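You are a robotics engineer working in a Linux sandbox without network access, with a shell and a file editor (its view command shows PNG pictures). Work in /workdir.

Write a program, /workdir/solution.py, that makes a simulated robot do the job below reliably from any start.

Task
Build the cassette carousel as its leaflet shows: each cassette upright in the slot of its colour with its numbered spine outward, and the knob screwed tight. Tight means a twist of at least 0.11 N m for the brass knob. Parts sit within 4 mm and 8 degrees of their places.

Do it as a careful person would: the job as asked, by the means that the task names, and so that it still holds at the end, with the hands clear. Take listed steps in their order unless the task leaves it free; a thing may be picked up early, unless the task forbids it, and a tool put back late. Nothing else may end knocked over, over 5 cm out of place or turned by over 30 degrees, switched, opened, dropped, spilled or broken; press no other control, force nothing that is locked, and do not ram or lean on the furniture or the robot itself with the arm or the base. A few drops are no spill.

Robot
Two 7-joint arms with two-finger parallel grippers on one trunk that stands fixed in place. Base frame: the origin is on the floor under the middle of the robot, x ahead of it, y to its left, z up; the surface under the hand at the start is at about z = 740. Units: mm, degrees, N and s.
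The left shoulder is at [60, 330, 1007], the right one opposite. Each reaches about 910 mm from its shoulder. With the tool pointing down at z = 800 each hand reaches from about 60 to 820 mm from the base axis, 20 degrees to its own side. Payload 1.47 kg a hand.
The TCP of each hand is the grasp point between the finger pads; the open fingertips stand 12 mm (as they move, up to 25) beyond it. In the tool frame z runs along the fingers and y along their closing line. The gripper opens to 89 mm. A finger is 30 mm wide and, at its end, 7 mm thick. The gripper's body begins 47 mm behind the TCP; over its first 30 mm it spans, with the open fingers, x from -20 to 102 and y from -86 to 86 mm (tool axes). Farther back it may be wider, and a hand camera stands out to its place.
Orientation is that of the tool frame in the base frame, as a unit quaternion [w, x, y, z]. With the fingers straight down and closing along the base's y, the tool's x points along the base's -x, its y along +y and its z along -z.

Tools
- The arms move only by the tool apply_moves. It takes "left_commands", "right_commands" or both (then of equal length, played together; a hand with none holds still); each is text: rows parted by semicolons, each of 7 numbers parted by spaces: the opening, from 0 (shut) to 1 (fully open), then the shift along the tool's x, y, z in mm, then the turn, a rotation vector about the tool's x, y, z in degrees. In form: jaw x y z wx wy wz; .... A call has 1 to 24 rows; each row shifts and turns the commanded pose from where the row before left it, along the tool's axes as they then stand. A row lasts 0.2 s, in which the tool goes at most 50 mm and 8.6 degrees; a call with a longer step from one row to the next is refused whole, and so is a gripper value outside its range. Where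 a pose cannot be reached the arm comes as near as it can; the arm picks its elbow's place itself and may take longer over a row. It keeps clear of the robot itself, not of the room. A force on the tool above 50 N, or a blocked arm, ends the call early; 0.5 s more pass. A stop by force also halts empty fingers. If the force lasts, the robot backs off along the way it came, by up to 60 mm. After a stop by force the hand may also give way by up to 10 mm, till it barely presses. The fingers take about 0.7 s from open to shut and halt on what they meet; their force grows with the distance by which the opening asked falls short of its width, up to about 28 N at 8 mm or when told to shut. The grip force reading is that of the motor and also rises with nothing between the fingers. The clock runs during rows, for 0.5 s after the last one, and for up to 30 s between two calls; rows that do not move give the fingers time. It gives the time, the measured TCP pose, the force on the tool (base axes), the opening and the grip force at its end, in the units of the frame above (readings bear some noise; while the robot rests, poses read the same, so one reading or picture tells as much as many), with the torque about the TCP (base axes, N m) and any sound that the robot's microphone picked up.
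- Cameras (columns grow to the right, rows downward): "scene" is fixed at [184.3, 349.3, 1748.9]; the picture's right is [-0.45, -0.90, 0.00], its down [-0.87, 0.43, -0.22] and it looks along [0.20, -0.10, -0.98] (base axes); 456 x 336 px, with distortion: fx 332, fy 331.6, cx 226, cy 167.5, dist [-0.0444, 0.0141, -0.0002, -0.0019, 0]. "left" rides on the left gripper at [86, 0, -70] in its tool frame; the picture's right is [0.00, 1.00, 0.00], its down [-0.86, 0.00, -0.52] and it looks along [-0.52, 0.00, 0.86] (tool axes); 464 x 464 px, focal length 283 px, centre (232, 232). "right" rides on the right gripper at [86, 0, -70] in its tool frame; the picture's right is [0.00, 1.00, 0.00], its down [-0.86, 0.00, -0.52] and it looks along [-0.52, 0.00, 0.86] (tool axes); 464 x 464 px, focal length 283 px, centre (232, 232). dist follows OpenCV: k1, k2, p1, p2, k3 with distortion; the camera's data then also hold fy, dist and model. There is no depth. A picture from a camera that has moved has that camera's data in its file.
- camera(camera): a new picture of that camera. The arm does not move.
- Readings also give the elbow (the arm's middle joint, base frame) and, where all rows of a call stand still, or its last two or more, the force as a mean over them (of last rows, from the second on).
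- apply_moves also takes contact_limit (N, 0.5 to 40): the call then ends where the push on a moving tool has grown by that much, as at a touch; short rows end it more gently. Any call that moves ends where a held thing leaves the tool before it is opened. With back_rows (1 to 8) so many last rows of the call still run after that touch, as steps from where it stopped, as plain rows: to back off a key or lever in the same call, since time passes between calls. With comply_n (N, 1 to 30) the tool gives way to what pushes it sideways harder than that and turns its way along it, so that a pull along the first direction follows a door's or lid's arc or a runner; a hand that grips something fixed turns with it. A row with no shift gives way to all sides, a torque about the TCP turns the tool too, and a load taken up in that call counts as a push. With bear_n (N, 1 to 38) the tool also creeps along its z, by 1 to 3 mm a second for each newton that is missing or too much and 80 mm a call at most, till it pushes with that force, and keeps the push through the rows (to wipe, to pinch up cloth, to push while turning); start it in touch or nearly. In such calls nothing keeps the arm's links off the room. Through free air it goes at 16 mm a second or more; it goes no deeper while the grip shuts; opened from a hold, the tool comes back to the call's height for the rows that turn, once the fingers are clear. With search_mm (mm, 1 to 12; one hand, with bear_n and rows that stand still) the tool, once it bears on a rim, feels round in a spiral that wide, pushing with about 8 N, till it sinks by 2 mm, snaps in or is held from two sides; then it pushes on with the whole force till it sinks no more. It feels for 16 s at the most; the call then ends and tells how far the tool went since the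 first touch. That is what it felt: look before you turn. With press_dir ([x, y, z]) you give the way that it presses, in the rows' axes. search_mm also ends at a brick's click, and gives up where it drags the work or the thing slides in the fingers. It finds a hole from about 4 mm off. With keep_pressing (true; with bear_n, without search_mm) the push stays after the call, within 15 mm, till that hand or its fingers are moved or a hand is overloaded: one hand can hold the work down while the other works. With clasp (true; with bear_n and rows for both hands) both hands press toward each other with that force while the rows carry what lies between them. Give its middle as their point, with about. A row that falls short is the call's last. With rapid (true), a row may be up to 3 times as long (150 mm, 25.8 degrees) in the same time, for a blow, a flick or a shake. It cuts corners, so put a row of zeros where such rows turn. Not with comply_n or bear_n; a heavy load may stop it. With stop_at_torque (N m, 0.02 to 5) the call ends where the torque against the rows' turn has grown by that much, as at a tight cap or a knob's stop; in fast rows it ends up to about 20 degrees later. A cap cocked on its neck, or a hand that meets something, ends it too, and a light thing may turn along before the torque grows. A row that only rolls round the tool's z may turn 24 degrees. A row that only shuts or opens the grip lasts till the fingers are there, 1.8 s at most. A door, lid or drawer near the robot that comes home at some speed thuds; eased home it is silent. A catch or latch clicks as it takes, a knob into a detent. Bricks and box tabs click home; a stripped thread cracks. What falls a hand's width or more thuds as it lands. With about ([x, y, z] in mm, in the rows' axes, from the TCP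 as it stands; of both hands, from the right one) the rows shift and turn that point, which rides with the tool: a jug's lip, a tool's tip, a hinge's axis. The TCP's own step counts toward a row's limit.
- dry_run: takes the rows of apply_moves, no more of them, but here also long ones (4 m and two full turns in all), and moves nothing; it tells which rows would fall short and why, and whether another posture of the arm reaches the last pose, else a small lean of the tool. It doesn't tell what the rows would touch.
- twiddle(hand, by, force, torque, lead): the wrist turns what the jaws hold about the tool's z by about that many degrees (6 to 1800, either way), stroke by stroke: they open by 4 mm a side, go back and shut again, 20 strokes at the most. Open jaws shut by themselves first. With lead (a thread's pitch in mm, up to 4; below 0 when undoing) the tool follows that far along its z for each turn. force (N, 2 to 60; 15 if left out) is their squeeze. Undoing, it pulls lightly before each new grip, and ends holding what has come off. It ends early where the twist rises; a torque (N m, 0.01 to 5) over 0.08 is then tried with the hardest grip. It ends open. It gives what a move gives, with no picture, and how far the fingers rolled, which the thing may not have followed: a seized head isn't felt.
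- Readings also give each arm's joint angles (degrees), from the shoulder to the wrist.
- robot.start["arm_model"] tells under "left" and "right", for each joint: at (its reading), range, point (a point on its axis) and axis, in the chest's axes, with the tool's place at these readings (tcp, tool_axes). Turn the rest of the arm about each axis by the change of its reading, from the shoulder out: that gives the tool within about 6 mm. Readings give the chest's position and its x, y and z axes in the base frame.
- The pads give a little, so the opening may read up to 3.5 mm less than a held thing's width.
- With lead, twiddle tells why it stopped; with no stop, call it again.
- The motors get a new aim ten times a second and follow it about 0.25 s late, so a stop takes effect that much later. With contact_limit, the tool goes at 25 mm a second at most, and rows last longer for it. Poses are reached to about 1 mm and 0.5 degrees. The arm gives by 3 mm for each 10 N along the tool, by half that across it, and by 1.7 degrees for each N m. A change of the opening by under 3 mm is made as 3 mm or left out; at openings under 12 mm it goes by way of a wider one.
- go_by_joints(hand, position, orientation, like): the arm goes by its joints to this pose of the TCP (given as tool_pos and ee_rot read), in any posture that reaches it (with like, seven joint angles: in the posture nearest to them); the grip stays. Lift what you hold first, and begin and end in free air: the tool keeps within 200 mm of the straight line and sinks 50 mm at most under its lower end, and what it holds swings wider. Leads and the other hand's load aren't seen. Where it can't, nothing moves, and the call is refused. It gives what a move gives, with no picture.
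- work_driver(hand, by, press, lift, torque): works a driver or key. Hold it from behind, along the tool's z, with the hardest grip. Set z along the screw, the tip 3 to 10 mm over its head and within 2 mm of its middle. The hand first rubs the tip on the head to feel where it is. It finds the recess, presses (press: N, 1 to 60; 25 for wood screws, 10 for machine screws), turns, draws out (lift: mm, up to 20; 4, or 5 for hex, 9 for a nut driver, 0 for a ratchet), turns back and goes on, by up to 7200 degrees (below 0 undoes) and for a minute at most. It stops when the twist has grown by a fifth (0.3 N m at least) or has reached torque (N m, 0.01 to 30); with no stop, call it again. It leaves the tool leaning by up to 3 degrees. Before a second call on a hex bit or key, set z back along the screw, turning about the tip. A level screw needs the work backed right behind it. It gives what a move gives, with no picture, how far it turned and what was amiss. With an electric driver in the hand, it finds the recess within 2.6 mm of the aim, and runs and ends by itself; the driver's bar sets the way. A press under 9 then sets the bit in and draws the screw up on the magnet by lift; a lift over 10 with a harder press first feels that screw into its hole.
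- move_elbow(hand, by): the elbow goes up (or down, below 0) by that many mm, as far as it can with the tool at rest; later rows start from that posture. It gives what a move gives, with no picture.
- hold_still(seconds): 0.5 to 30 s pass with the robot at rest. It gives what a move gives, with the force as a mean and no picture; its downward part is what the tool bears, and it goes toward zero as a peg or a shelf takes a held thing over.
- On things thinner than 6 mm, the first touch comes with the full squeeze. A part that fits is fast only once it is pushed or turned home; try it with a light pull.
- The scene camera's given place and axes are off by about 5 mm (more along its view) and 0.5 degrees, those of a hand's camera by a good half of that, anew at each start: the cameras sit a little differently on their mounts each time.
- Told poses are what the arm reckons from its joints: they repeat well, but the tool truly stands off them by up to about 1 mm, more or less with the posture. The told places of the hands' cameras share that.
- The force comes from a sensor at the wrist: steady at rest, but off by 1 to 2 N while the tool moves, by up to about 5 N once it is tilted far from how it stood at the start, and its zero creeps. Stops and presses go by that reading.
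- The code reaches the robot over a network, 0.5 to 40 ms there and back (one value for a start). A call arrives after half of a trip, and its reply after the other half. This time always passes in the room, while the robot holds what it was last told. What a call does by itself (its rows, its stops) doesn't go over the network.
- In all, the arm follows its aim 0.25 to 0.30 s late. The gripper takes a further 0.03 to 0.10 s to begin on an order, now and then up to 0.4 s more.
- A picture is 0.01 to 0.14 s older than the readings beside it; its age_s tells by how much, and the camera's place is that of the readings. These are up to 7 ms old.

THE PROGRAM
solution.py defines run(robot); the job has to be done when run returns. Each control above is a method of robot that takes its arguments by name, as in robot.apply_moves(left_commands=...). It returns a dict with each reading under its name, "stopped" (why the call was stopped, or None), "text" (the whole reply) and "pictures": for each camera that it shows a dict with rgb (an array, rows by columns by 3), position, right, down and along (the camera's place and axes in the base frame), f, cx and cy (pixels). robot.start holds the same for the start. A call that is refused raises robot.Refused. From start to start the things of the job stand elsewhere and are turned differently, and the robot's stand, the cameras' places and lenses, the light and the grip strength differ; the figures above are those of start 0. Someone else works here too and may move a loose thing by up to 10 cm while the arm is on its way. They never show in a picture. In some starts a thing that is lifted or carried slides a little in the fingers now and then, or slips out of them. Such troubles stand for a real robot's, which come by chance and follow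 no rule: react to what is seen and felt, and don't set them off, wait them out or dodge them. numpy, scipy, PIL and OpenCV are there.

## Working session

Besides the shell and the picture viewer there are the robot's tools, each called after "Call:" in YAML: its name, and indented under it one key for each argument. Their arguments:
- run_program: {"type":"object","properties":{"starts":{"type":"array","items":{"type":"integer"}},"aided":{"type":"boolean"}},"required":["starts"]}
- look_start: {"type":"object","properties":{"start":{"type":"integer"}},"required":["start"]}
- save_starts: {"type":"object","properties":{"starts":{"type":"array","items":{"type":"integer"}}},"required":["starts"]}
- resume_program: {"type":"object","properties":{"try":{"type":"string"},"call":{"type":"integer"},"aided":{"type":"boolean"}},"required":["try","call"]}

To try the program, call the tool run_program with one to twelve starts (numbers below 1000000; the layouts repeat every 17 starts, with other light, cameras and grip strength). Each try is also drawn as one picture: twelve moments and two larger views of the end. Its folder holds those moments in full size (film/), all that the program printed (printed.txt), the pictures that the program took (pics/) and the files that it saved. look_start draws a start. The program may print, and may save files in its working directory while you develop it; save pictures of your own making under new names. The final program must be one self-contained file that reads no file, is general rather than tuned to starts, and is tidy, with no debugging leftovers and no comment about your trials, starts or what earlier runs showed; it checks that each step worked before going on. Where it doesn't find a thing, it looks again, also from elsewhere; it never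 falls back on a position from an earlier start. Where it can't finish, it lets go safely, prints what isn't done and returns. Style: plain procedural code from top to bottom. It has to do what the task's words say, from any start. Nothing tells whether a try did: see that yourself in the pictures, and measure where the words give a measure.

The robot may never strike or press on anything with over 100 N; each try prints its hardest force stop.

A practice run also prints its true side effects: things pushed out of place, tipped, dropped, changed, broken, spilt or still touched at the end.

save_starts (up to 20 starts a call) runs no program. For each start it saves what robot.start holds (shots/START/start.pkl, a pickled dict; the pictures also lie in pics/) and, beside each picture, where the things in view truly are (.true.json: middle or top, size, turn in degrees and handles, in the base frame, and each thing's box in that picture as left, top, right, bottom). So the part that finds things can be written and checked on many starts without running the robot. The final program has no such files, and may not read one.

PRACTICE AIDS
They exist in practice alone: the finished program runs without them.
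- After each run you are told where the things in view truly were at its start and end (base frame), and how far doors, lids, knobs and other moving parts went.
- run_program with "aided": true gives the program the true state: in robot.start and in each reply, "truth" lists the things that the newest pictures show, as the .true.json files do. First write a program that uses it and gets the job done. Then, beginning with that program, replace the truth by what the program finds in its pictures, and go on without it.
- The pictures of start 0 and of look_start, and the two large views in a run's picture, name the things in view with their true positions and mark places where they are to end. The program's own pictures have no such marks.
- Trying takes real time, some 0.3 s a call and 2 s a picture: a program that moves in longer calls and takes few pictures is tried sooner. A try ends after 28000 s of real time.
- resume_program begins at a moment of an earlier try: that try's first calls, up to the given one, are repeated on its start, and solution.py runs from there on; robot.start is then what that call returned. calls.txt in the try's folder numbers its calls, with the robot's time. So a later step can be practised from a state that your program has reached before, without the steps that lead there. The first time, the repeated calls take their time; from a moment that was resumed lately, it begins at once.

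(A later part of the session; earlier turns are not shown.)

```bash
    model = SimpleNamespace(**{**vars(model), "edges": model.edges[np.abs(unit(model.edges[:, 1]) @ job.grip[1, :3]) > 0.6]})
    axes = pose_at([0, 0, 0], azimuth(view.tool[:3, 1]) + 90)[:3, :3]
    still, _ = refine(model, pose, [view], [0.3, 0.2, 0.3, 0, 0.2, 0], axes, blockers)
    fit, slid = refine(model, pose, [view], [0.3, 0.2, 6, 0, 2, 0], axes, blockers, placed(view.tool, [0, 0, 12]))
    log("  grip", job.held, still, fit, (slid - pose)[:3, 3] @ axes, lean_of(slid))
    if fit > max(1.25 * still + 0.05, LIKELY):
        job.grip = np.linalg.inv(view.tool) @ slid
    return fit > 0.35


# ---------------------------------------------------------------- finding what has fallen or been knocked

def maps_for(job, name, views):
    slot = spun(pose_of(job, "platter"), 45 * SLOTS.index(name))
    return [colour_maps(view, job.tints, name, others_than(job, name), [(SLOT, slot)]) for view in views]


def round_model(name):
    """What to look for of a round part, and the leans with which it may lie."""
    if name == "platter":
        return shape(*DISC), (0, 8, 16, 24)
    return SHAPES[name], (0, 25, 50, 74, 90) if name in EITHER_WAY_UP else (0, 25, 50, 74, 90, 135, 180)


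def examine(job, name, spot):
    """Look at a spot from three sides; gives the fit and pose of the part that lies there, whichever way."""
    set_gap(job, FULL_GAP)
    views = look_at(job, spot, 380 if name == "platter" else 270, (-120, 0, 120), tilt=0)
    blockers = blockers_for(job, name, spot)
    if len(views) < 2:
        return 0, None
    if name in SLOTS:
        fit, pose = fit_cassette(views, maps_for(job, name, views), spot, blockers)
    else:
        fit, pose = fit_round(*round_model(name), views, spot, blockers)
    if name in EITHER_WAY_UP and lean_of(pose) > 90:
        pose = pose @ pose_at(SHAPES[name].height * UP, 0, 180)
    if stands(pose):
        height = TABLE if pose[2, 3] < TABLE + 2 else pose[2, 3]
        pose = pose_at([*middle_of(name, pose)[:2], height], azimuth(pose[:3, 0]))
    if name == "platter":
        pose = turned_to_fit(SHAPES[name], pose, views, blockers)[1]
    log("  examined", name, fit, middle_of(name, pose), "lean", lean_of(pose), "x", pose[:3, 0])
    return fit, pose


def likely_spots(job, name, views):
    """Where the middle of a lost part may be, going by these pictures; the likeliest come first."""
    was, prisms = job.poses[name][:3, 3], obstacles(job)

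    def in_the_open(points):
        return clearance(np.column_stack([points, np.full(len(points), 3)])[:, None], prisms).min(1) > 0

    if name in SLOTS:
        spots = np.vstack([grid(TABLE_LOW, TABLE_HIGH + 100, 6, TABLE + z) for z in (14, 40, 70, 100, 140)])
        maps = [cv2.GaussianBlur(colours, (0, 0), 6) for colours in maps_for(job, name, views)]
        seen = sum(sample(colours, project(view, spots)[:, None])[:, 0] for view, colours in zip(views, maps))
        votes = seen[:, 0] / (seen[:, 3] + 1) * in_the_open(spots)
        for _ in range(4):
            spot = spots[votes.argmax()]
            votes[np.linalg.norm((spots - spot)[:, :2], axis=1) < 60] = 0
            yield spot
        return
    model, leans = round_model(name)
    near = np.vstack([grid(was[:2] - 130, was[:2] + 130, 3, z) for z in (TABLE, TABLE + 17, TABLE + 37, was[2])])
    for spots, ways in ((near, lying(model, leans[:1], 15)), (grid(TABLE_LOW, TABLE_HIGH + 100, 4), lying(model, leans[::2], 15)),
                        (near, lying(model, leans, 15))):
        spots = spots[in_the_open(spots + model.height / 2 * UP)]
        for fit, pose in candidates(model, views, spots, ways, 5, others_than(job, name))[:2]:
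            log("  rough", name, fit, middle_of(name, pose), lean_of(pose))
            if fit > 0.4:
                yield middle_of(name, pose)


def search(job, name, spots):
    """Examine these spots in turn for a lost part."""
    best = (0, None)
    for spot in spots:
        best = max(best, examine(job, name, spot), key=lambda pair: pair[0])
        if best[0] > SURE:
            break
    if best[0] < LIKELY + 0.1:
        raise Trouble(f"the {name} can't be found")
    job.poses[name] = best[1]
    job.lost.discard(name)


def take_stock(job):
    """Look over the table and find whatever isn't where it was."""
    set_gap(job, FULL_GAP)
    views = overview(job)
    for name in sorted(job.lost & {"bearing", "platter", "column", "crown"}):
        on_spindle = job.poses["foot"] @ pose_at((heights_for(name)[0] - TABLE) * UP)
        if refine(round_model(name)[0], on_spindle, views, [1, 1, 1, 0, 0, 0], blockers=blockers_for(job, "foot"))[0] > SURE:
            job.lost.discard(name)
            job.built.append(name)
    fit, pose = best_guess(job, "foot", views, 200)
    log("  stock foot", fit, pose[:3, 3])
    if fit < 0.4:
        raise Trouble("the foot can't be found")
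    job.poses["foot"] = pose
    for name in set(job.poses) - set(job.built) - job.lost:
        fit, pose = refit(job, name, views)
        log("  stock", name, fit, apart(pose, job.poses[name]))
        if fit < LIKELY + 0.1 or apart(pose, job.poses[name]) > 4:
            job.lost.add(name)
    for name in [name for name in ORDER if name in job.lost]:
        search(job, name, likely_spots(job, name, views))
''')
sub('g_watch.py','TABLE_LOW, TABLE_HIGH = (160, -270), (960, 640)','TABLE_LOW, TABLE_HIGH = np.array([160, -270]), np.array([960, 640])')
sub('c_shapes.py','''DISC = [lathe''','''SLOT = shape(block((27, 105), (-12, 12), (3, 21)))
DISC = [lathe''')
sub('c_shapes.py','''STUD_TOP, SHOULDER''','''EITHER_WAY_UP = ("bearing", "column")
STUD_TOP, SHOULDER''')
sub('c_shapes.py','"foot": (9.8, 150)','"foot": (9.8, 153)')
sub('c_shapes.py','WAISTS = {"foot": [(9.8, 0, 155, 168)], "bearing"','WAISTS = {"bearing"')
sub('c_shapes.py','RESTS = {"foot": {0: 0}, "bearing"','RESTS = {"bearing"')

# ---- hands
open('src/h_hands.py','w').write('''
# ---------------------------------------------------------------- taking and setting down

SMALL_TILTS = [0, 10, 20, 30, 40, 50, -10, -20, -30]
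CASSETTE_TILTS = [0, 10, 20, 30]
PROBES = [(0, 0), (0, 1.5), (0, -1.5), (1.8, 0.8), (-1.8, -0.8), (1.8, -1), (-1.8, 1)]


def open_gap(width):
    return min(width + 15, FULL_GAP)


def grasps(name, pose, headings, tilts):
    """Stances that take an upright part, with the fingers' lowest corner at its grip height."""
    width, low = GRIPS[name]
    stances = stances_with([0, 0, 0], pose[:3, 3], headings, tilts)
    lean, tip = np.radians(stances[:, 4]), fingertip(width)
    on_axis = np.column_stack([np.interp(stances[:, 4], [-35, 0, 25], [5, 0, -8]), 0 * lean, 0 * lean + tip - 6])
    stances[:, :2] -= np.einsum("nij,nj->ni", tool_axes(*stances[:, 3:].T), on_axis)[:, :2]
    stances[:, 2] += low + tip * np.cos(lean) + 15 * np.abs(np.sin(lean))
    return stances


def headings_for(name, pose):
    """A cassette is taken by its faces with the camera at its back, a round part from any side."""
    return [azimuth(pose[:3, 0]) + 180] if name in SLOTS else ALL_ROUND


def plan_grasp(job, name, tilts, extra=()):
    """The best stance with one of these tilts for taking an upright part, or None."""
    pose = job.poses[name]
    if not tilts or not stands(pose):
        return None
    options = grasps(name, pose, headings_for(name, pose), tilts)
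    way = choose(job, with_lift(options, 85 if name == "foot" else 130), open_gap(GRIPS[name][0]),
                 np.vstack([obstacles(job), *extra]), -1.5 * np.abs(options[:, 4]))
    return None if way is None else way[0]


def above(name, pose, stance):
    """How far the hand has to rise from this stance for the fingers to clear the part."""
    lowest = placed(tool_pose(stance), finger_balls(40)[:, :3])[:, 2].min() - 3.5
    return (placed(pose, SHAPES[name].corners)[:, 2].max() - lowest) / np.cos(np.radians(stance[5]))


def pick(job, name, stance, width):
    """Look at a part from just above it and, unless it has been moved, take it. Tells whether it is held."""
    was = job.poses[name]
    rise = above(name, was, stance)
    set_gap(job, open_gap(width))
    travel(job, raised(stance, rise + 50))
    if not relocate(job, name)[0]:
        return False
    pose = job.poses[name]
    change = pose @ np.linalg.inv(was)
    stance = np.array([*placed(change, stance[:3]), stance[3] + azimuth(change[:3, 0]), *stance[4:]])
    go(job, raised(stance, rise + 10))
    go(job, raised(stance, 6), 5, contact_limit=5)
    follow(job, [stance], 2, contact_limit=5)
    if apart(measured_pose(job), tool_pose(stance)) > 3:
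        raise Trouble(f"the fingers met something at the {name}")
    set_gap(job, 0)
    log("  picked", name, stance, "gap", reading(job, "finger_gap"))
    if not width - 5 < reading(job, "finger_gap") < width + 2.5:
        set_gap(job, open_gap(width))
        raise Trouble(f"the fingers didn't close on the {name} as they should")
    now = stance_now(job)
    job.grip = np.linalg.inv(tool_pose([*now[:3], stance[3], now[4], stance[5]])) @ pose
    job.grip[1, 3] = 0
    job.held, job.width = name, width
    go(job, raised(now, 12 if stands(pose) else 45), 4)
    return True


def upright_tilt(grips):
    """The tilt of the hand at which a part in such a grip is upright."""
    return np.degrees(np.arctan2(grips[..., 0, 2], -grips[..., 2, 2]))


def holding_at(job, pose, headings=None):
    """Stances that hold the part upright at this pose, turned as the pose says unless headings are given."""
    tilt = upright_tilt(job.grip)
    if headings is None:
        headings = [azimuth(pose[:3, 0]) - azimuth(tool_axes(0.0, tilt) @ job.grip[:3, 0])]
    return stances_with(job.grip[:3, 3], pose[:3, 3], headings, [tilt])


def let_go(job):
    name, pose, now = job.held, pose_of(job, job.held), stance_now(job)
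    job.held, job.poses[name] = None, pose
    set_gap(job, open_gap(job.width))
    top = placed(pose, SHAPES[name].corners)[:, 2].max()
    go(job, raised(now, above(name, pose, now) + 20 + max(STUD_TOP - top, 0) * (name in ("platter", "column"))
                   * (apart(pose, job.poses["foot"]) < 90)), 15)


def finished_bulk(job):
    return [*job.poses["foot"][:2, 3], 0, 0, 0, 108, TABLE + 146]


def on_table(job, spots, radius):
    """Whether a circle round each spot lies within where the parts stood at first, and so on the table."""
    rim = spots[:, None] + radius * level(ALL_ROUND[::6])
    return np.all(job.table.find_simplex(rim[..., :2]) >= 0, axis=1)


def free_spots(job, name, radius, keep_clear=()):
    """A few spots within reach where there is and will be room for the part, the best first."""
    spots = grid(TABLE_LOW, TABLE_HIGH, 10)
    reach = np.linalg.norm((spots - job.arm.shoulder)[:, :2], axis=1)
    prisms = np.vstack([obstacles(job, [name]), *keep_clear, *([] if name == "platter" else [finished_bulk(job)])])
    room = plan_distance(spots, prisms).min(1) - radius
    worth = np.minimum(room, 55) - 0.03 * np.linalg.norm((spots - pose_of(job, name)[:3, 3])[:, :2], axis=1)
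    worth -= 0.3 * np.maximum(reach - 620, 0)
    worth[(room < 6) | (reach < 280) | (reach > 780) | ~on_table(job, spots, 0.7 * radius)] = -np.inf
    chosen = []
    while len(chosen) < 12 and np.isfinite(worth.max()):
        chosen.append(spots[worth.argmax()])
        worth[np.linalg.norm(spots - chosen[-1], axis=1) < 35] = -np.inf
    return np.reshape(chosen, (-1, 3))


def ways_to_rest(name, grips, width):
    """For parts in these grips: each lean with which they can be let go, and what speaks against it for each grip."""
    corners = SHAPES[name].corners[ConvexHull(SHAPES[name].corners).vertices]
    fingers, body, ways = finger_balls(width), body_balls(open_gap(width)), {}
    for lean, cost in [(side * lean, cost) for lean, cost in RESTS[name].items() for side in (-1, 1)]:
        tilts = wrap(upright_tilt(grips) + lean)
        up = tool_axes(0 * tilts, tilts)[:, 2]
        floor = (np.einsum("ni,nij->nj", up, grips[:, :3, :3]) @ corners.T).min(1) + np.sum(up * grips[:, :3, 3], 1)
        low_fingers, low_body = ((up @ balls[:, :3].T - balls[:, 3]).min(1) - floor for balls in (fingers, body))
        against = 10 * cost + 0.3 * np.maximum(np.abs(tilts - 5) - 45, 0) + 0.5 * np.maximum(30 - low_body, 0)
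        ways[lean] = np.where((low_fingers > 0.5) & (low_body > 8) & (tilts > -60) & (tilts < 95), against, np.inf)
    return ways


def resting(name, grip, lean):
    """For a part that is to rest with this lean: the hand's tilt, the tool's point that comes onto the spot, and the room it takes."""
    tilt = wrap(upright_tilt(grip) + lean)
    corners = placed(grip, SHAPES[name].corners) @ tool_axes(0.0, tilt).T
    point = np.append((corners.min(0) + corners.max(0))[:2] / 2, corners[:, 2].min())
    return tilt, point @ tool_axes(0.0, tilt), np.linalg.norm((corners - point)[:, :2], axis=1).max()


def plan_rest(job, name, grip, width, lean, keep_clear=()):
    """The spot and heading for setting a part down with this lean, or None."""
    tilt, point, radius = resting(name, grip, lean)
    spots = free_spots(job, name, radius + 15 * (lean % 90 != 0), keep_clear)
    if not len(spots):
        return None
    options = np.vstack([stances_with(point, spot, ALL_ROUND[::2], [tilt]) for spot in spots])
    worth = rate(job, with_lift(options, 80), open_gap(width), obstacles(job, [name]), spare=3)
    worth -= 1.5 * np.repeat(np.arange(len(spots)), len(ALL_ROUND[::2]))
    best = np.argmax(worth)
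    return (spots[best // len(ALL_ROUND[::2])], options[best, 3]) if np.isfinite(worth[best]) else None


def set_down(job, keep_clear=()):
    """Put the held part on a free spot of the table, standing if the hand can manage that."""
    name = job.held
    ways = ways_to_rest(name, job.grip[None], job.width)
    for lean in sorted((lean for lean in ways if np.isfinite(ways[lean][0])), key=lambda lean: ways[lean][0]):
        plan = plan_rest(job, name, job.grip, job.width, lean, keep_clear)
        if plan:
            break
    else:
        raise Trouble(f"there is no room to set the {name} down")

    def stance():
        tilt, point, _ = resting(name, job.grip, lean)
        return stances_with(point, plan[0], [plan[1]], [tilt])[0]

    travel(job, raised(stance(), 25))
    check_grip(job, look(job))
    log("  rest", name, lean, stance())
    follow(job, [raised(stance(), 20), raised(stance(), 6)], 5, contact_limit=4) or shift(job, -14 * UP, 1.5, contact_limit=4)
    let_go(job)
    search(job, name, [middle_of(name, job.poses[name])])


def holds(name, pose):
    """Many ways to take a part as it lies: for each waist its width, the stances and how well the pads cover it."""
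    random, tilts = np.random.default_rng(0), np.repeat(np.arange(-50, 81, 10), 60)
    for k, (width, across, low, high) in enumerate(WAISTS[name]):
        core = np.array([[x, 0, z] for x in np.linspace(-across, across, across // 3 + 1) for z in np.linspace(low, high, 18)])
        spins = [90 * k, 90 * k + 180] if name in SLOTS else np.degrees(np.arctan2(pose[2, 1], pose[2, 0])) + np.arange(0, 360, 20)
        stances, covers = [], []
        for frame in [spun(pose, spin) for spin in spins if abs(spun(pose, spin)[2, 1]) < 0.8]:
            heading, cant = azimuth(frame[:3, 1]) + 90, np.degrees(np.arcsin(frame[2, 1]))
            axes, points = tool_axes(heading + 0 * tilts, tilts, cant + 0 * tilts), placed(frame, core)
            pads = random.uniform([-10, 0, -20], [10, 0, -2], (len(tilts), 3)) + fingertip(width) * UP
            places = random.choice(points, len(tilts)) - np.einsum("nij,nj->ni", axes, pads)
            under = (points - places[:, None]) @ axes - (fingertip(width) - 12) * UP
            covers.append(np.exp(-np.sum((under / 12) ** 2, -1)).sum(1))
            stances.append(np.column_stack([places, heading + 0 * tilts, tilts, cant + 0 * tilts]))
        if stances:
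            yield width, np.vstack(stances), np.concatenate(covers) / np.max(covers)


def depth_in(model, points):
    """How far outside a model each point lies, at least."""
    return np.min([(points @ piece.planes[:, :3].T + piece.planes[:, 3]).max(-1) for piece in model.pieces], axis=0)


def plan_regrasp(job, name, keep_clear):
    """The stance and width for taking a part, however it lies, so that it can be set down better; or None."""
    pose, prisms, plans = job.poses[name], obstacles(job, [name]), []
    near = np.vstack([prisms[plan_distance(pose[:3, 3], prisms) < 400], TABLE_TOP])
    for width, stances, covers in holds(name, pose):
        tools = SimpleNamespace(tcp=stances[:, :3], tool=tool_axes(*stances[:, 3:].T))
        hand = on_tool(tools, np.vstack([finger_balls(open_gap(width)), body_balls(open_gap(width))]))
        keep = np.flatnonzero((covers > 0.2) & (clearance(on_tool(tools, finger_balls(width)), near).min(1) > 2)
                              & (clearance(hand, near).min(1) > 0.5))
        keep = [k for k in keep if np.all(depth_in(SHAPES[name], placed(np.linalg.inv(pose), hand[k, :, :3])) > hand[k, :, 3] + 1)]
        if not keep:
            continue
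        grips = np.array([np.linalg.inv(tool_pose(stance)) @ pose for stance in stances[keep]])
        worth = rate(job, with_lift(stances[keep], 110), open_gap(width), prisms) + 25 * covers[keep]
        worth -= 0.15 * np.linalg.norm(grips[:, :3, :3] @ (SHAPES[name].height / 2 * UP) + grips[:, :3, 3] - 12 * UP, axis=1)
        worth -= 0.2 * np.abs(stances[keep, 5]) + 0.2 * np.maximum(np.abs(stances[keep, 4] - 10) - 35, 0) + 8 * (width > 60)
        for lean, against in ways_to_rest(name, grips, width).items():
            plans += [(value, stance, width, grip, lean) for value, stance, grip in zip(worth - against, stances[keep], grips)
                      if np.isfinite(value)]
    tried = set()
    for value, stance, width, grip, lean in sorted(plans, key=lambda plan: -plan[0]):
        kind = (width, lean, round(upright_tilt(grip) / 10))
        if kind not in tried and plan_rest(job, name, grip, width, lean, keep_clear):
            log("  regrasp", name, value, stance, width, "lean", lean, "tilt", upright_tilt(grip) + lean, "tried", len(tried))
            return stance, width
        tried.add(kind)
    return None


def restand(job, name, keep_clear=()):
    """Take a part that lies badly or is in the way, and set it down on a free spot."""
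    plan = plan_regrasp(job, name, keep_clear)
    if plan is None:
        raise Trouble(f"the hand can't get at the {name}")
    if pick(job, name, *plan):
        set_down(job, keep_clear)


# ---------------------------------------------------------------- putting parts in

def heights_for(name):
    """For the part's underside: where it comes to rest, where it enters, and where it is brought from."""
    if name in SLOTS:
        return TABLE + SEATS[name][2, 3], SLOT_LIP, STUD_TOP - 15
    return {"bearing": SHOULDER - 1.5, "knob": STUD_TOP - 4}.get(name, TABLE + SEATS[name][2, 3]), STUD_TOP, STUD_TOP + 22


def tilts_for(job, name):
    """The tilts of the hand with which the part can be put into its place."""
    seat, _, start = heights_for(name)
    pose, prisms = job.poses["foot"] @ SEATS[name], obstacles(job, [name])
    pose[2, 3] = seat
    tilts = CASSETTE_TILTS if name in SLOTS else {"platter": [-35, -40, -45], "knob": [0]}.get(name, SMALL_TILTS)
    return [tilt for tilt in tilts if choose(job, with_lift(grasps(name, pose, headings_for(name, pose), [tilt]), start - seat),
                                             open_gap(GRIPS[name][0]), prisms, spare=2) is not None]


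def sink(job, seat, entry):
    """Lower the held part till it bears, slowly at the entry and at the seat, giving way sideways.

    Gives the height of its underside, and the way that it was pushed aside.
    """
    rest, height, snags = reading(job, "wrist_force"), pose_of(job, job.held)[2, 3], 0
    start = pose_of(job, job.held)[:2, 3]
    while height > seat - 4 and snags < 4:
        push, gliding = (reading(job, "wrist_force") - rest)[:2], seat + 7 < height < entry - 16
        aside = unit(push) * np.clip(0.25 * (np.linalg.norm(push) - 0.6), 0, 0.8)
        way = min(25, height - seat - 4) if gliding else 6
        stopped = shift(job, [*aside, -way], 5 if gliding else 1, contact_limit=8 if gliding else 4)
        before, height = height, pose_of(job, job.held)[2, 3]
        log("    sink", height, reading(job, "wrist_force") - rest)
        if stopped or before - height < 0.3 * way:
            snags += 1 if gliding else 4
    return height, pose_of(job, job.held)[:2, 3] - start


def put_in(job):
    """Bring the held part to its seat on the carousel; the hand still holds it there."""
    name = job.held
    seat, entry, start = heights_for(name)
    heading, probes = None, list(PROBES)

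    def stances_at(height, probe=(0, 0), headings=None):
        pose = job.poses["foot"] @ SEATS[name] @ pose_at([*probe, 0])
        pose[2, 3] = height
        return holding_at(job, pose, None if name in SLOTS else headings)

    for _ in range(len(PROBES) + 3):
        if heading is None:
            way = choose(job, with_lift(stances_at(seat, headings=ALL_ROUND), start - seat), open_gap(job.width), obstacles(job), spare=-4)
            if way is None:
                raise Trouble(f"the hand can't get at the place of the {name}")
            heading = way[0, 3]
            travel(job, stances_at(start, headings=[heading])[0])
            if name in SLOTS:
                stayed, view = relocate(job, "foot")
                check_grip(job, view)
                if not stayed:
                    heading = None
                    continue
                go(job, stances_at(STUD_TOP - 20)[0])
                go(job, stances_at(entry + 20)[0], 15)
        stayed, view = relocate(job, "foot") if name != "platter" else (True, look(job))
        if not check_grip(job, view):
            raise Trouble(f"the {name} doesn't sit in the fingers as it did")
        if not stayed:
            heading = None
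            continue
        for height in (entry + 12, entry + 5):
            go(job, stances_at(height, probes[0], [heading])[0], 4, contact_limit=4)
        log("  aim", name, (pose_of(job, name) - job.poses["foot"] @ SEATS[name])[:2, 3], probes[0])
        height, aside = sink(job, seat, entry)
        if seat - 4 <= height < seat + (2 if name == "knob" else 4):
            return
        go(job, raised(stance_now(job), entry + 20 - height), 10)
        tried = probes.pop(0)
        if np.linalg.norm(aside) > 0.5:
            probes.insert(0, tried + 1.5 * aside @ pose_of(job, "foot")[:2, :2] @ SEATS[name][:2, :2])
        if height < seat or not probes:
            break
    raise Trouble(f"the {name} doesn't go into its place")
''')

between('i_job.py','def stand_foot','def press_down','''SMALL_PARTS = ("bearing", "column", "crown", "knob")


def place_for_foot(job):
    """Where the foot should be carried to be within easy reach with room for the platter; None if it can stay."""
    here = job.poses["foot"][:3, 3]
    spots = np.vstack([here, grid(here[:2] - 160, here[:2] + 160, 5)])
    reach = np.linalg.norm((spots - job.arm.shoulder)[:, :2], axis=1)
    fixed = obstacles(job, ["foot", *job.built, *SMALL_PARTS])
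    tall = obstacles(job, ["foot", "platter", *job.built, *SMALL_PARTS])
    tall = tall[tall[:, 6] > TABLE + 30]
    spare = np.min([plan_distance(spots, tall).min(1) - 120, 668 - reach, reach - 330], axis=0)
    log("foot", here, "spare", spare[0], "reach", reach[0])
    if spare[0] > -10 * ("platter" in job.built):
        return None
    ways = here + (spots - here) * np.linspace(0.25, 1, 4)[:, None, None]
    small = np.vstack([fixed, *[prisms_of(SHAPES[name], job.poses[name]) for name in SMALL_PARTS if name not in job.built]])
    worth = np.minimum(spare, 8) - 0.1 * np.linalg.norm(spots - here, axis=1) - 100 * ~on_table(job, spots, 50)
    worth += 3 * np.minimum(plan_distance(ways, fixed).min((0, 2)) - 72, 0) - 4 * (plan_distance(ways, small).min((0, 2)) < 74)
    return spots[np.argmax(worth)] if np.argmax(worth) else None


def carry_foot(job, spot):
    """Lift the foot a little by its spindle and stand it on this spot, first clearing small parts out of its way."""
    here = job.poses["foot"][:3, 3]
    way = [*(here + spot)[:2] / 2, azimuth(spot - here), np.linalg.norm(spot - here) / 2, 0, shape_of(job, "foot").radius, TABLE]
    for name in SMALL_PARTS:
        if name not in job.built and plan_distance(placed(job.poses[name], SHAPES[name].corners), np.array([way])).min() < 6:
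            return restand(job, name, [way, [*spot[:2], 0, 0, 0, 108, TABLE]])
    stance = plan_grasp(job, "foot", [0, 10, 20, 30, 40, 50])
    if stance is None:
        raise Trouble("the hand can't get at the foot")
    if pick(job, "foot", stance, GRIPS["foot"][0]):
        go(job, holding_at(job, pose_at(spot + 10 * UP), [stance[3]])[0], 5, contact_limit=8)
        shift(job, -16 * UP, 1.5, contact_limit=6)
        let_go(job)
        job.poses["foot"] = pose_at([*job.poses["foot"][:2, 3], TABLE], azimuth(job.poses["foot"][:3, 0]))
        relocate(job, "foot")


def make_room(job):
    """See that the foot stands well, and that the platter won't come to hide a small part."""
    for _ in range(6):
        spot = place_for_foot(job)
        if spot is None:
            break
        carry_foot(job, spot)
    for name in () if "platter" in job.built else SMALL_PARTS[1:]:
        near = apart(job.poses[name], job.poses["foot"]) < 180
        if near and plan_grasp(job, name, [0], [finished_bulk(job)]) is None:
            restand(job, name)


''')
sub('i_job.py','''        if here[2] < bottom or force[2] > 43:''','''        if here[2] < bottom or force[2] > (34 if here[2] < bottom + 5 else 43):''')
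sub('i_job.py','''obstacles(job, ["bearing"]))
            if way is None:''','''obstacles(job))
            if way is None:''')
sub('i_job.py','''        job.poses["bearing"] = pose_at(axis + (height - 11.3) * UP)
''','')
sub('i_job.py','way[0, 3:4], way[0, 4:])','way[0, 3:4], way[0, 4:5])',2)
sub('i_job.py','''        raise Trouble("the bearing doesn't go all the way down")
''','''        raise Trouble("the bearing doesn't go all the way down")
    job.pressed = True
''')
sub('i_job.py','''way = choose(job, with_lift(options, STUD_TOP + 25 - bottom), 23, obstacles(job))''','''way = choose(job, with_lift(options, STUD_TOP + 25 - bottom), 23, obstacles(job, ["bearing"]))''')
sub('i_job.py','''job.poses["foot"] = job.poses["foot"] @ pose_at([0, 0, 0], stance_now(job)[3] - start[3])''','''job.poses["foot"] = spun(job.poses["foot"], stance_now(job)[3] - start[3])''')
between('i_job.py','def take(job',None,'''def take(job, name):
    """Take a part so that it can be put in, first turning the platter or standing the part elsewhere if need be."""
    for _ in range(10):
        stance = plan_grasp(job, name, tilts_for(job, name))
        slot = azimuth((job.poses["foot"] @ SEATS[name])[:3, 0])
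        turn = wrap(bearing_from(job.arm, job.poses["foot"][:3, 3]) + 205 - slot)
        if stance is not None:
            if pick(job, name, stance, GRIPS[name][0]):
                return
        elif name in SLOTS and abs(turn) > 15 and plan_grasp(job, name, CASSETTE_TILTS) is not None:
            turn_platter(job, np.clip(turn, -60, 60))
        else:
            restand(job, name)
    raise Trouble(f"the {name} can't be brought to its place")


def inspect(job):
    """Look at the carousel from above; a part that isn't in its place counts as lost."""
    set_gap(job, FULL_GAP)
    views = look_at(job, job.poses["foot"][:3, 3] + 130 * UP, 290, (-110, 0, 110), tilt=10)
    fit, pose = best_guess(job, "foot", views, 130)
    log("  inspect foot", fit, apart(pose, job.poses["foot"]))
    if fit < 0.4:
        raise Trouble("the carousel isn't where it was")
    job.poses["foot"] = pose
    for name in [name for name in job.built if name in (*SLOTS, "crown", "knob")]:
        seat = pose_of(job, name)
        fit, pose = refine(SHAPES[name], seat, views, [1.5, 1.5, 2, 0, 0, 2 * (name in SLOTS)], blockers=blockers_for(job, name))
        log("  inspect", name, fit, (pose - seat)[:3, 3])
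        if fit < LIKELY or apart(pose, seat) > 4 or name in SLOTS and not has_colour(views, name, pose):
            job.built.remove(name)
            job.lost.add(name)
            job.poses[name] = seat
    if job.lost:
        raise Trouble(f"not in its place: {', '.join(job.lost)}")


def screw_down(job):
    """Turn the knob between the fingers till the twist rises, and leave it. Gives how far it turned, or None if it never held."""
    job.held, rolled = None, 0
    for _ in range(5):
        stopped = call(job, "twiddle", hand=job.arm.hand, by=720, force=15, torque=KNOB_TWIST, lead=1.25)
        rolled += abs(job.reply["fingers rolled"])
        log("  twiddle", (measured_pose(job) @ job.grip)[2, 3], stopped, rolled, reading(job, "torque"))
        if stopped:
            break
    job.arm.gap = None
    set_gap(job, open_gap(GRIPS["knob"][0]))
    go(job, raised(stance_now(job), 40), 15)
    return rolled if stopped and "rose to the torque" in stopped else None


def try_knob(job):
    """See that everything is in place, and that the knob holds against a fresh grip."""
    inspect(job)
    gap = open_gap(GRIPS["knob"][0])
    set_gap(job, gap)
    way = choose(job, with_lift(grasps("knob", pose_of(job, "knob"), ALL_ROUND, [0]), 50), gap, obstacles(job), spare=-4)
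    if way is None:
        raise Trouble("the hand can't get at the knob")
    travel(job, way[1])
    if relocate(job, "foot")[0]:
        go(job, grasps("knob", pose_of(job, "knob"), way[0, 3:4], [0])[0], 5, contact_limit=5)
        rolled = screw_down(job)
        if rolled is None:
            raise Trouble("the knob turns without growing tight")
        job.tight = rolled < 180


def fit_part(job, name):
    make_room(job)
    if name == "crown":
        inspect(job)
    if name != "foot":
        take(job, name)
        put_in(job)
    if name == "knob":
        screw_down(job)
    elif name != "foot":
        let_go(job)
    if name == "platter":
        job.poses["foot"] = pose_at(job.poses["foot"][:3, 3], azimuth(job.poses["platter"][:3, 0]))
    job.built.append(name)


def not_done(job):
    steps = [name for name in ORDER if name not in job.built]
    if not job.pressed:
        steps.insert(len({"foot", "bearing"} - set(job.built)), "pressing the bearing")
    return steps + ["tightening the knob"] * (not job.tight)


def empty_hand(job):
    if job.held == "foot":
        shift(job, -16 * UP, 1.5, contact_limit=6)
        let_go(job)
        job.poses["foot"] = pose_at([*job.poses["foot"][:2, 3], TABLE], azimuth(job.poses["foot"][:3, 0]))
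    elif job.held:
        set_down(job)
    withdraw(job)


def build(job):
    """Take the steps in their order. After any trouble, empty the hand, see how things lie and try the step again."""
    troubles, upset = {}, False
    while not_done(job) and max(troubles.values(), default=0) < 6:
        step = not_done(job)[0]
        try:
            if upset:
                empty_hand(job)
                take_stock(job)
                step, upset = not_done(job)[0], False
            log("==", step, job.reply["time"])
            if step in ORDER:
                fit_part(job, step)
            elif job.pressed:
                try_knob(job)
            else:
                seat_bearing(job)
        except Trouble as trouble:
            print(f"At {step}: {trouble}.")
            log("TROUBLE", trouble)
            troubles[step], upset = troubles.get(step, 0) + 1, True


def park(job):
    """Raise the arm and take it to its own side."""
    now = stance_now(job)
    goal = np.array([440, 400 * job.arm.outboard, TABLE + 360, now[3], 0, 0])
    goal[3] += wrap(bearing_from(job.arm, goal) - bearing_from(job.arm, now))
    follow(job, [raised(now, goal[2] - now[2]), goal], 40)


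def run(robot):
    job = SimpleNamespace(robot=robot, reply=robot.start, arm=arm_of(robot.start, "right"), lens=np.zeros(6),
                          poses={}, built=[], lost=set(), fixtures=[], table=None, tints={},
                          held=None, width=0.0, grip=None, pressed=False, tight=False)
    try:
        park(job)
        job.arm = arm_of(robot.start, "left")
        survey(job)
        build(job)
        empty_hand(job)
    except Trouble as trouble:
        print(f"Stopped: {trouble}.")
        log("STOPPED", trouble)
    print(f"Not done: {', '.join(not_done(job))}." if not_done(job) else "The carousel is built and its knob is tight.")
    log("DONE", not_done(job))
''')
sub('i_job.py','''SMALL_PARTS = (''','''KNOB_TWIST = 0.2               # N m; well over the 0.11 that counts as tight
SMALL_PARTS = (''')
sub('dev_log.py',"('lens', 'poses', 'built', 'lost', 'fixtures', 'held', 'width', 'grip')","('lens', 'poses', 'built', 'lost', 'fixtures', 'held', 'width', 'grip', 'tints')")
sub('dev_log.py','''in (job.held, 'foot')]''','''in ((job.held, *job.lost) if job.held or job.lost else ())]''')
sub('dev_log.py','''    open('trace.txt', 'a')''','''    if r['stopped'] and 'left the tool' in r['stopped']: open('texts.txt', 'a').write(r['text'] + '\\n\\n')
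    open('trace.txt', 'a')''')
s=open('mock.py').read()
s=s.replace("job.table=S.Delaunay([p[:2,3] for p in P.values()])","job.table=S.Delaunay(np.vstack([S.placed(p,S.SHAPES[n].corners[::7])[:,:2] for n,p in P.items()]))")
s=s.replace("[450,130,1040,-30,0.]","[450,130,1040,-30,0.,0]")
s=s.replace("def twiddle(s,**k): return dict(s.r)","def twiddle(s,**k): return {**s.r,'stopped':'rose to the torque','fingers rolled':20}")
s=s.replace("def rel(job,name): R.width=S.GRIPS[name][0] if not job.held else job.width; return True,S.look(job)","""def rel(job,name): return True,S.look(job)
    pk=getattr(S,'_pk',S.pick); S._pk=pk
    def pick(job,name,stance,width): R.width=width; return pk(job,name,stance,width)
    S.pick=pick; S.inspect=lambda job:S.look_at(job,job.poses['foot'][:3,3]+130*S.UP,290,(-110,0,110),tilt=10); S.take_stock=lambda job:None
    def search(job,name,spots):
        p=job.poses[name]; S.set_gap(job,89); OUT.append(f'VIEWS {len(S.look_at(job,spots[0],270,(-120,0,120),tilt=0))}')
        if name in S.EITHER_WAY_UP and S.lean_of(p)>90: p=p@S.pose_at(S.SHAPES[name].height*S.UP,0,180)
        if S.lean_of(p)<(62 if name in('crown','bearing') else 15): p=S.pose_at([*S.middle_of(name,p)[:2],740],S.azimuth(p[:3,0]))
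        job.poses[name]=S.pose_at([0,0,740-S.placed(p,S.SHAPES[name].corners)[:,2].min()])@p
    S.search=search
    fp=getattr(S,'_fp',S.fit_part); S._fp=fp
    def fit_part(job,name):
        if name in R.drops:
            R.drops.remove(name); g=R.g; m=S.SHAPES[name]
            for _ in range(300):
                if name in S.SLOTS: o=[S.pose_at([0,0,0],0,0,90),S.pose_at([0,0,0],0,0,90),S.pose_at([0,0,0],0,90),S.pose_at([0,0,0],0,180)][g.integers(4)]
                else: o=S.pose_at([0,0,0],0,g.choice(dict(column=[90],knob=[74,90,180],crown=[180],bearing=[90])[name]))
                p=S.pose_at([0,0,0],g.uniform(0,360))@o@S.pose_at(-m.height/2*S.UP); c=S.placed(p,m.corners)
                p=S.pose_at([*(job.poses[name][:2,3]+g.normal(0,90,2)),740-c[:,2].min()])@p; c=S.placed(p,m.edges[:,0])
                if S.plan_distance(c,S.obstacles(job,[name])).min()>0 and p[0,3]>R.edge+25: break
            job.poses[name]=p; OUT.append(f'DROP {name} {np.round(S.middle_of(name,p))} {S.lean_of(p):.0f}')
        fp(job,name)
    S.fit_part=fit_part; R.g=np.random.default_rng(seed*100+k); R.drops=list(R.g.choice(S.SLOTS,2,replace=False))+[R.g.choice(['column','column','knob','knob','crown','bearing'])] if seed>=10 else []""")
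s=s.replace("R.j=job; P,rack,leaf=layout(k,seed);","R.j=job; P,rack,leaf=layout(k,seed); R.edge=rack[0,3]-235;").replace("        if seed:\n","        if 0<seed<10:\n")
s=s.replace("S.check_grip=lambda *a:None","S.check_grip=lambda *a:True").replace("return seat\n","return seat,np.zeros(2)\n")
s=s.replace("l.startswith(('WARN','STOP','MOVED'))][:4]","l.startswith(('WARN','STOP','MOVED','TROUBLE'))][:4],OUT[-1]")
s=s.replace("""'picks',' '.join(l.split()[1][:2]+':'+l.split('[')[1].split(']')[0].split()[4].rstrip('.0') for l in OUT if 'picked' in l)""","""'re',' '.join(l.split()[1][:3]+':'+l.split('[')[1].split(']')[0].split()[4].rstrip('.')+'>'+l.split()[-3]+'/'+l.split()[-5] for l in OUT if 'regrasp' in l)""")
open('mock.py','w').write(s)
E
./mk.sh dev_log.py; python3 t8.py | grep -v skin; time python3 mock.py 0 0 8
```

```text
1.5086553386394344 [571.0, 277.0, 750.0] 90 [[1.0, -0.0, -0.0], [-0.0, 0.0, -1.0], [0.0, 1.0, 0.0]] 2.201498031616211
1.247915616562318 [867.0, 379.0, 748.0] 90 [[0.3, -0.0, -0.9], [-0.9, 0.0, -0.3], [0.0, 1.0, -0.0]] 2.0026090145111084
0.9760315466590059 [738.0, 356.0, 778.0] 90 [[-0.0, 0.0, 1.0], [-0.0, -1.0, 0.0], [1.0, -0.0, 0.0]] 2.2627017498016357
1.122140897947399 [668.0, 356.0, 784.0] 61 [[1.0, -0.1, -0.0], [0.0, 0.5, -0.9], [0.1, 0.9, 0.5]] 2.046576976776123
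0 0 calls 573 15s least 18.9 via 0 [] DONE [] turns ['-60'] re kno:-20>-20.0/0
8 0 calls 656 16s least 19.9 via 0 [] DONE [] turns ['60', '60', '60', '60', '60'] re kno:30>30.0/0
real	0m31.432s
user	0m29.554s
sys	0m2.491s
```

```bash
cd /workdir && ls && wc -l src/*.py && cat mk.sh st.sh
```

```text
__pycache__
ba.py
base.py
crop.py
data
dims.pkl
ds.py
e1.py
e10.py
e11.py
e12.py
e2.py
e3.py
e4.py
e5.py
e6.py
e7.py
e8.py
e9.py
ed.py
fit.py
fit2.py
lay.pkl
lay.py
lens.pkl
m1.py
m2.py
mk.sh
mock.py
mont.py
ov1.py
ov2.py
pics
pr.sh
runs
s7.pkl
shots
sift.py
solution.py
src
src_v1
st.sh
start0
t1.py
t2.py
t3.py
t4.py
t5.py
t6.py
t7.py
t8.py
t_ik.py
v
  126 src/a_head.py
  159 src/b_arm.py
  132 src/c_shapes.py
  206 src/d_vision.py
   38 src/dev_log.py
   24 src/dev_stats.py
   32 src/dev_survey.py
  175 src/e_find.py
  190 src/f_room.py
  285 src/g_watch.py
  325 src/h_hands.py
  284 src/i_job.py
 1976 total
#!/bin/bash
cd /workdir/src; cat [a-z]_*.py "$@" > ../solution.py; python3 -m py_compile ../solution.py
#!/bin/bash
for d in /workdir/runs/$1_start*; do echo "--- $(basename $d) $(tail -1 $d/trace.txt | cut -d' ' -f1-3)"; grep -E "TROUBLE|DROP|STOPPED|SOUND|seek|Traceback|Error|DONE|NOTE" $d/log.txt | cut -c1-200; grep -E "^  grip" $d/log.txt | awk '$4>1.25*$3+0.05 || $4<0.55' ; grep -E "relocate" $d/log.txt | awk '$3<0.65'; done
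```

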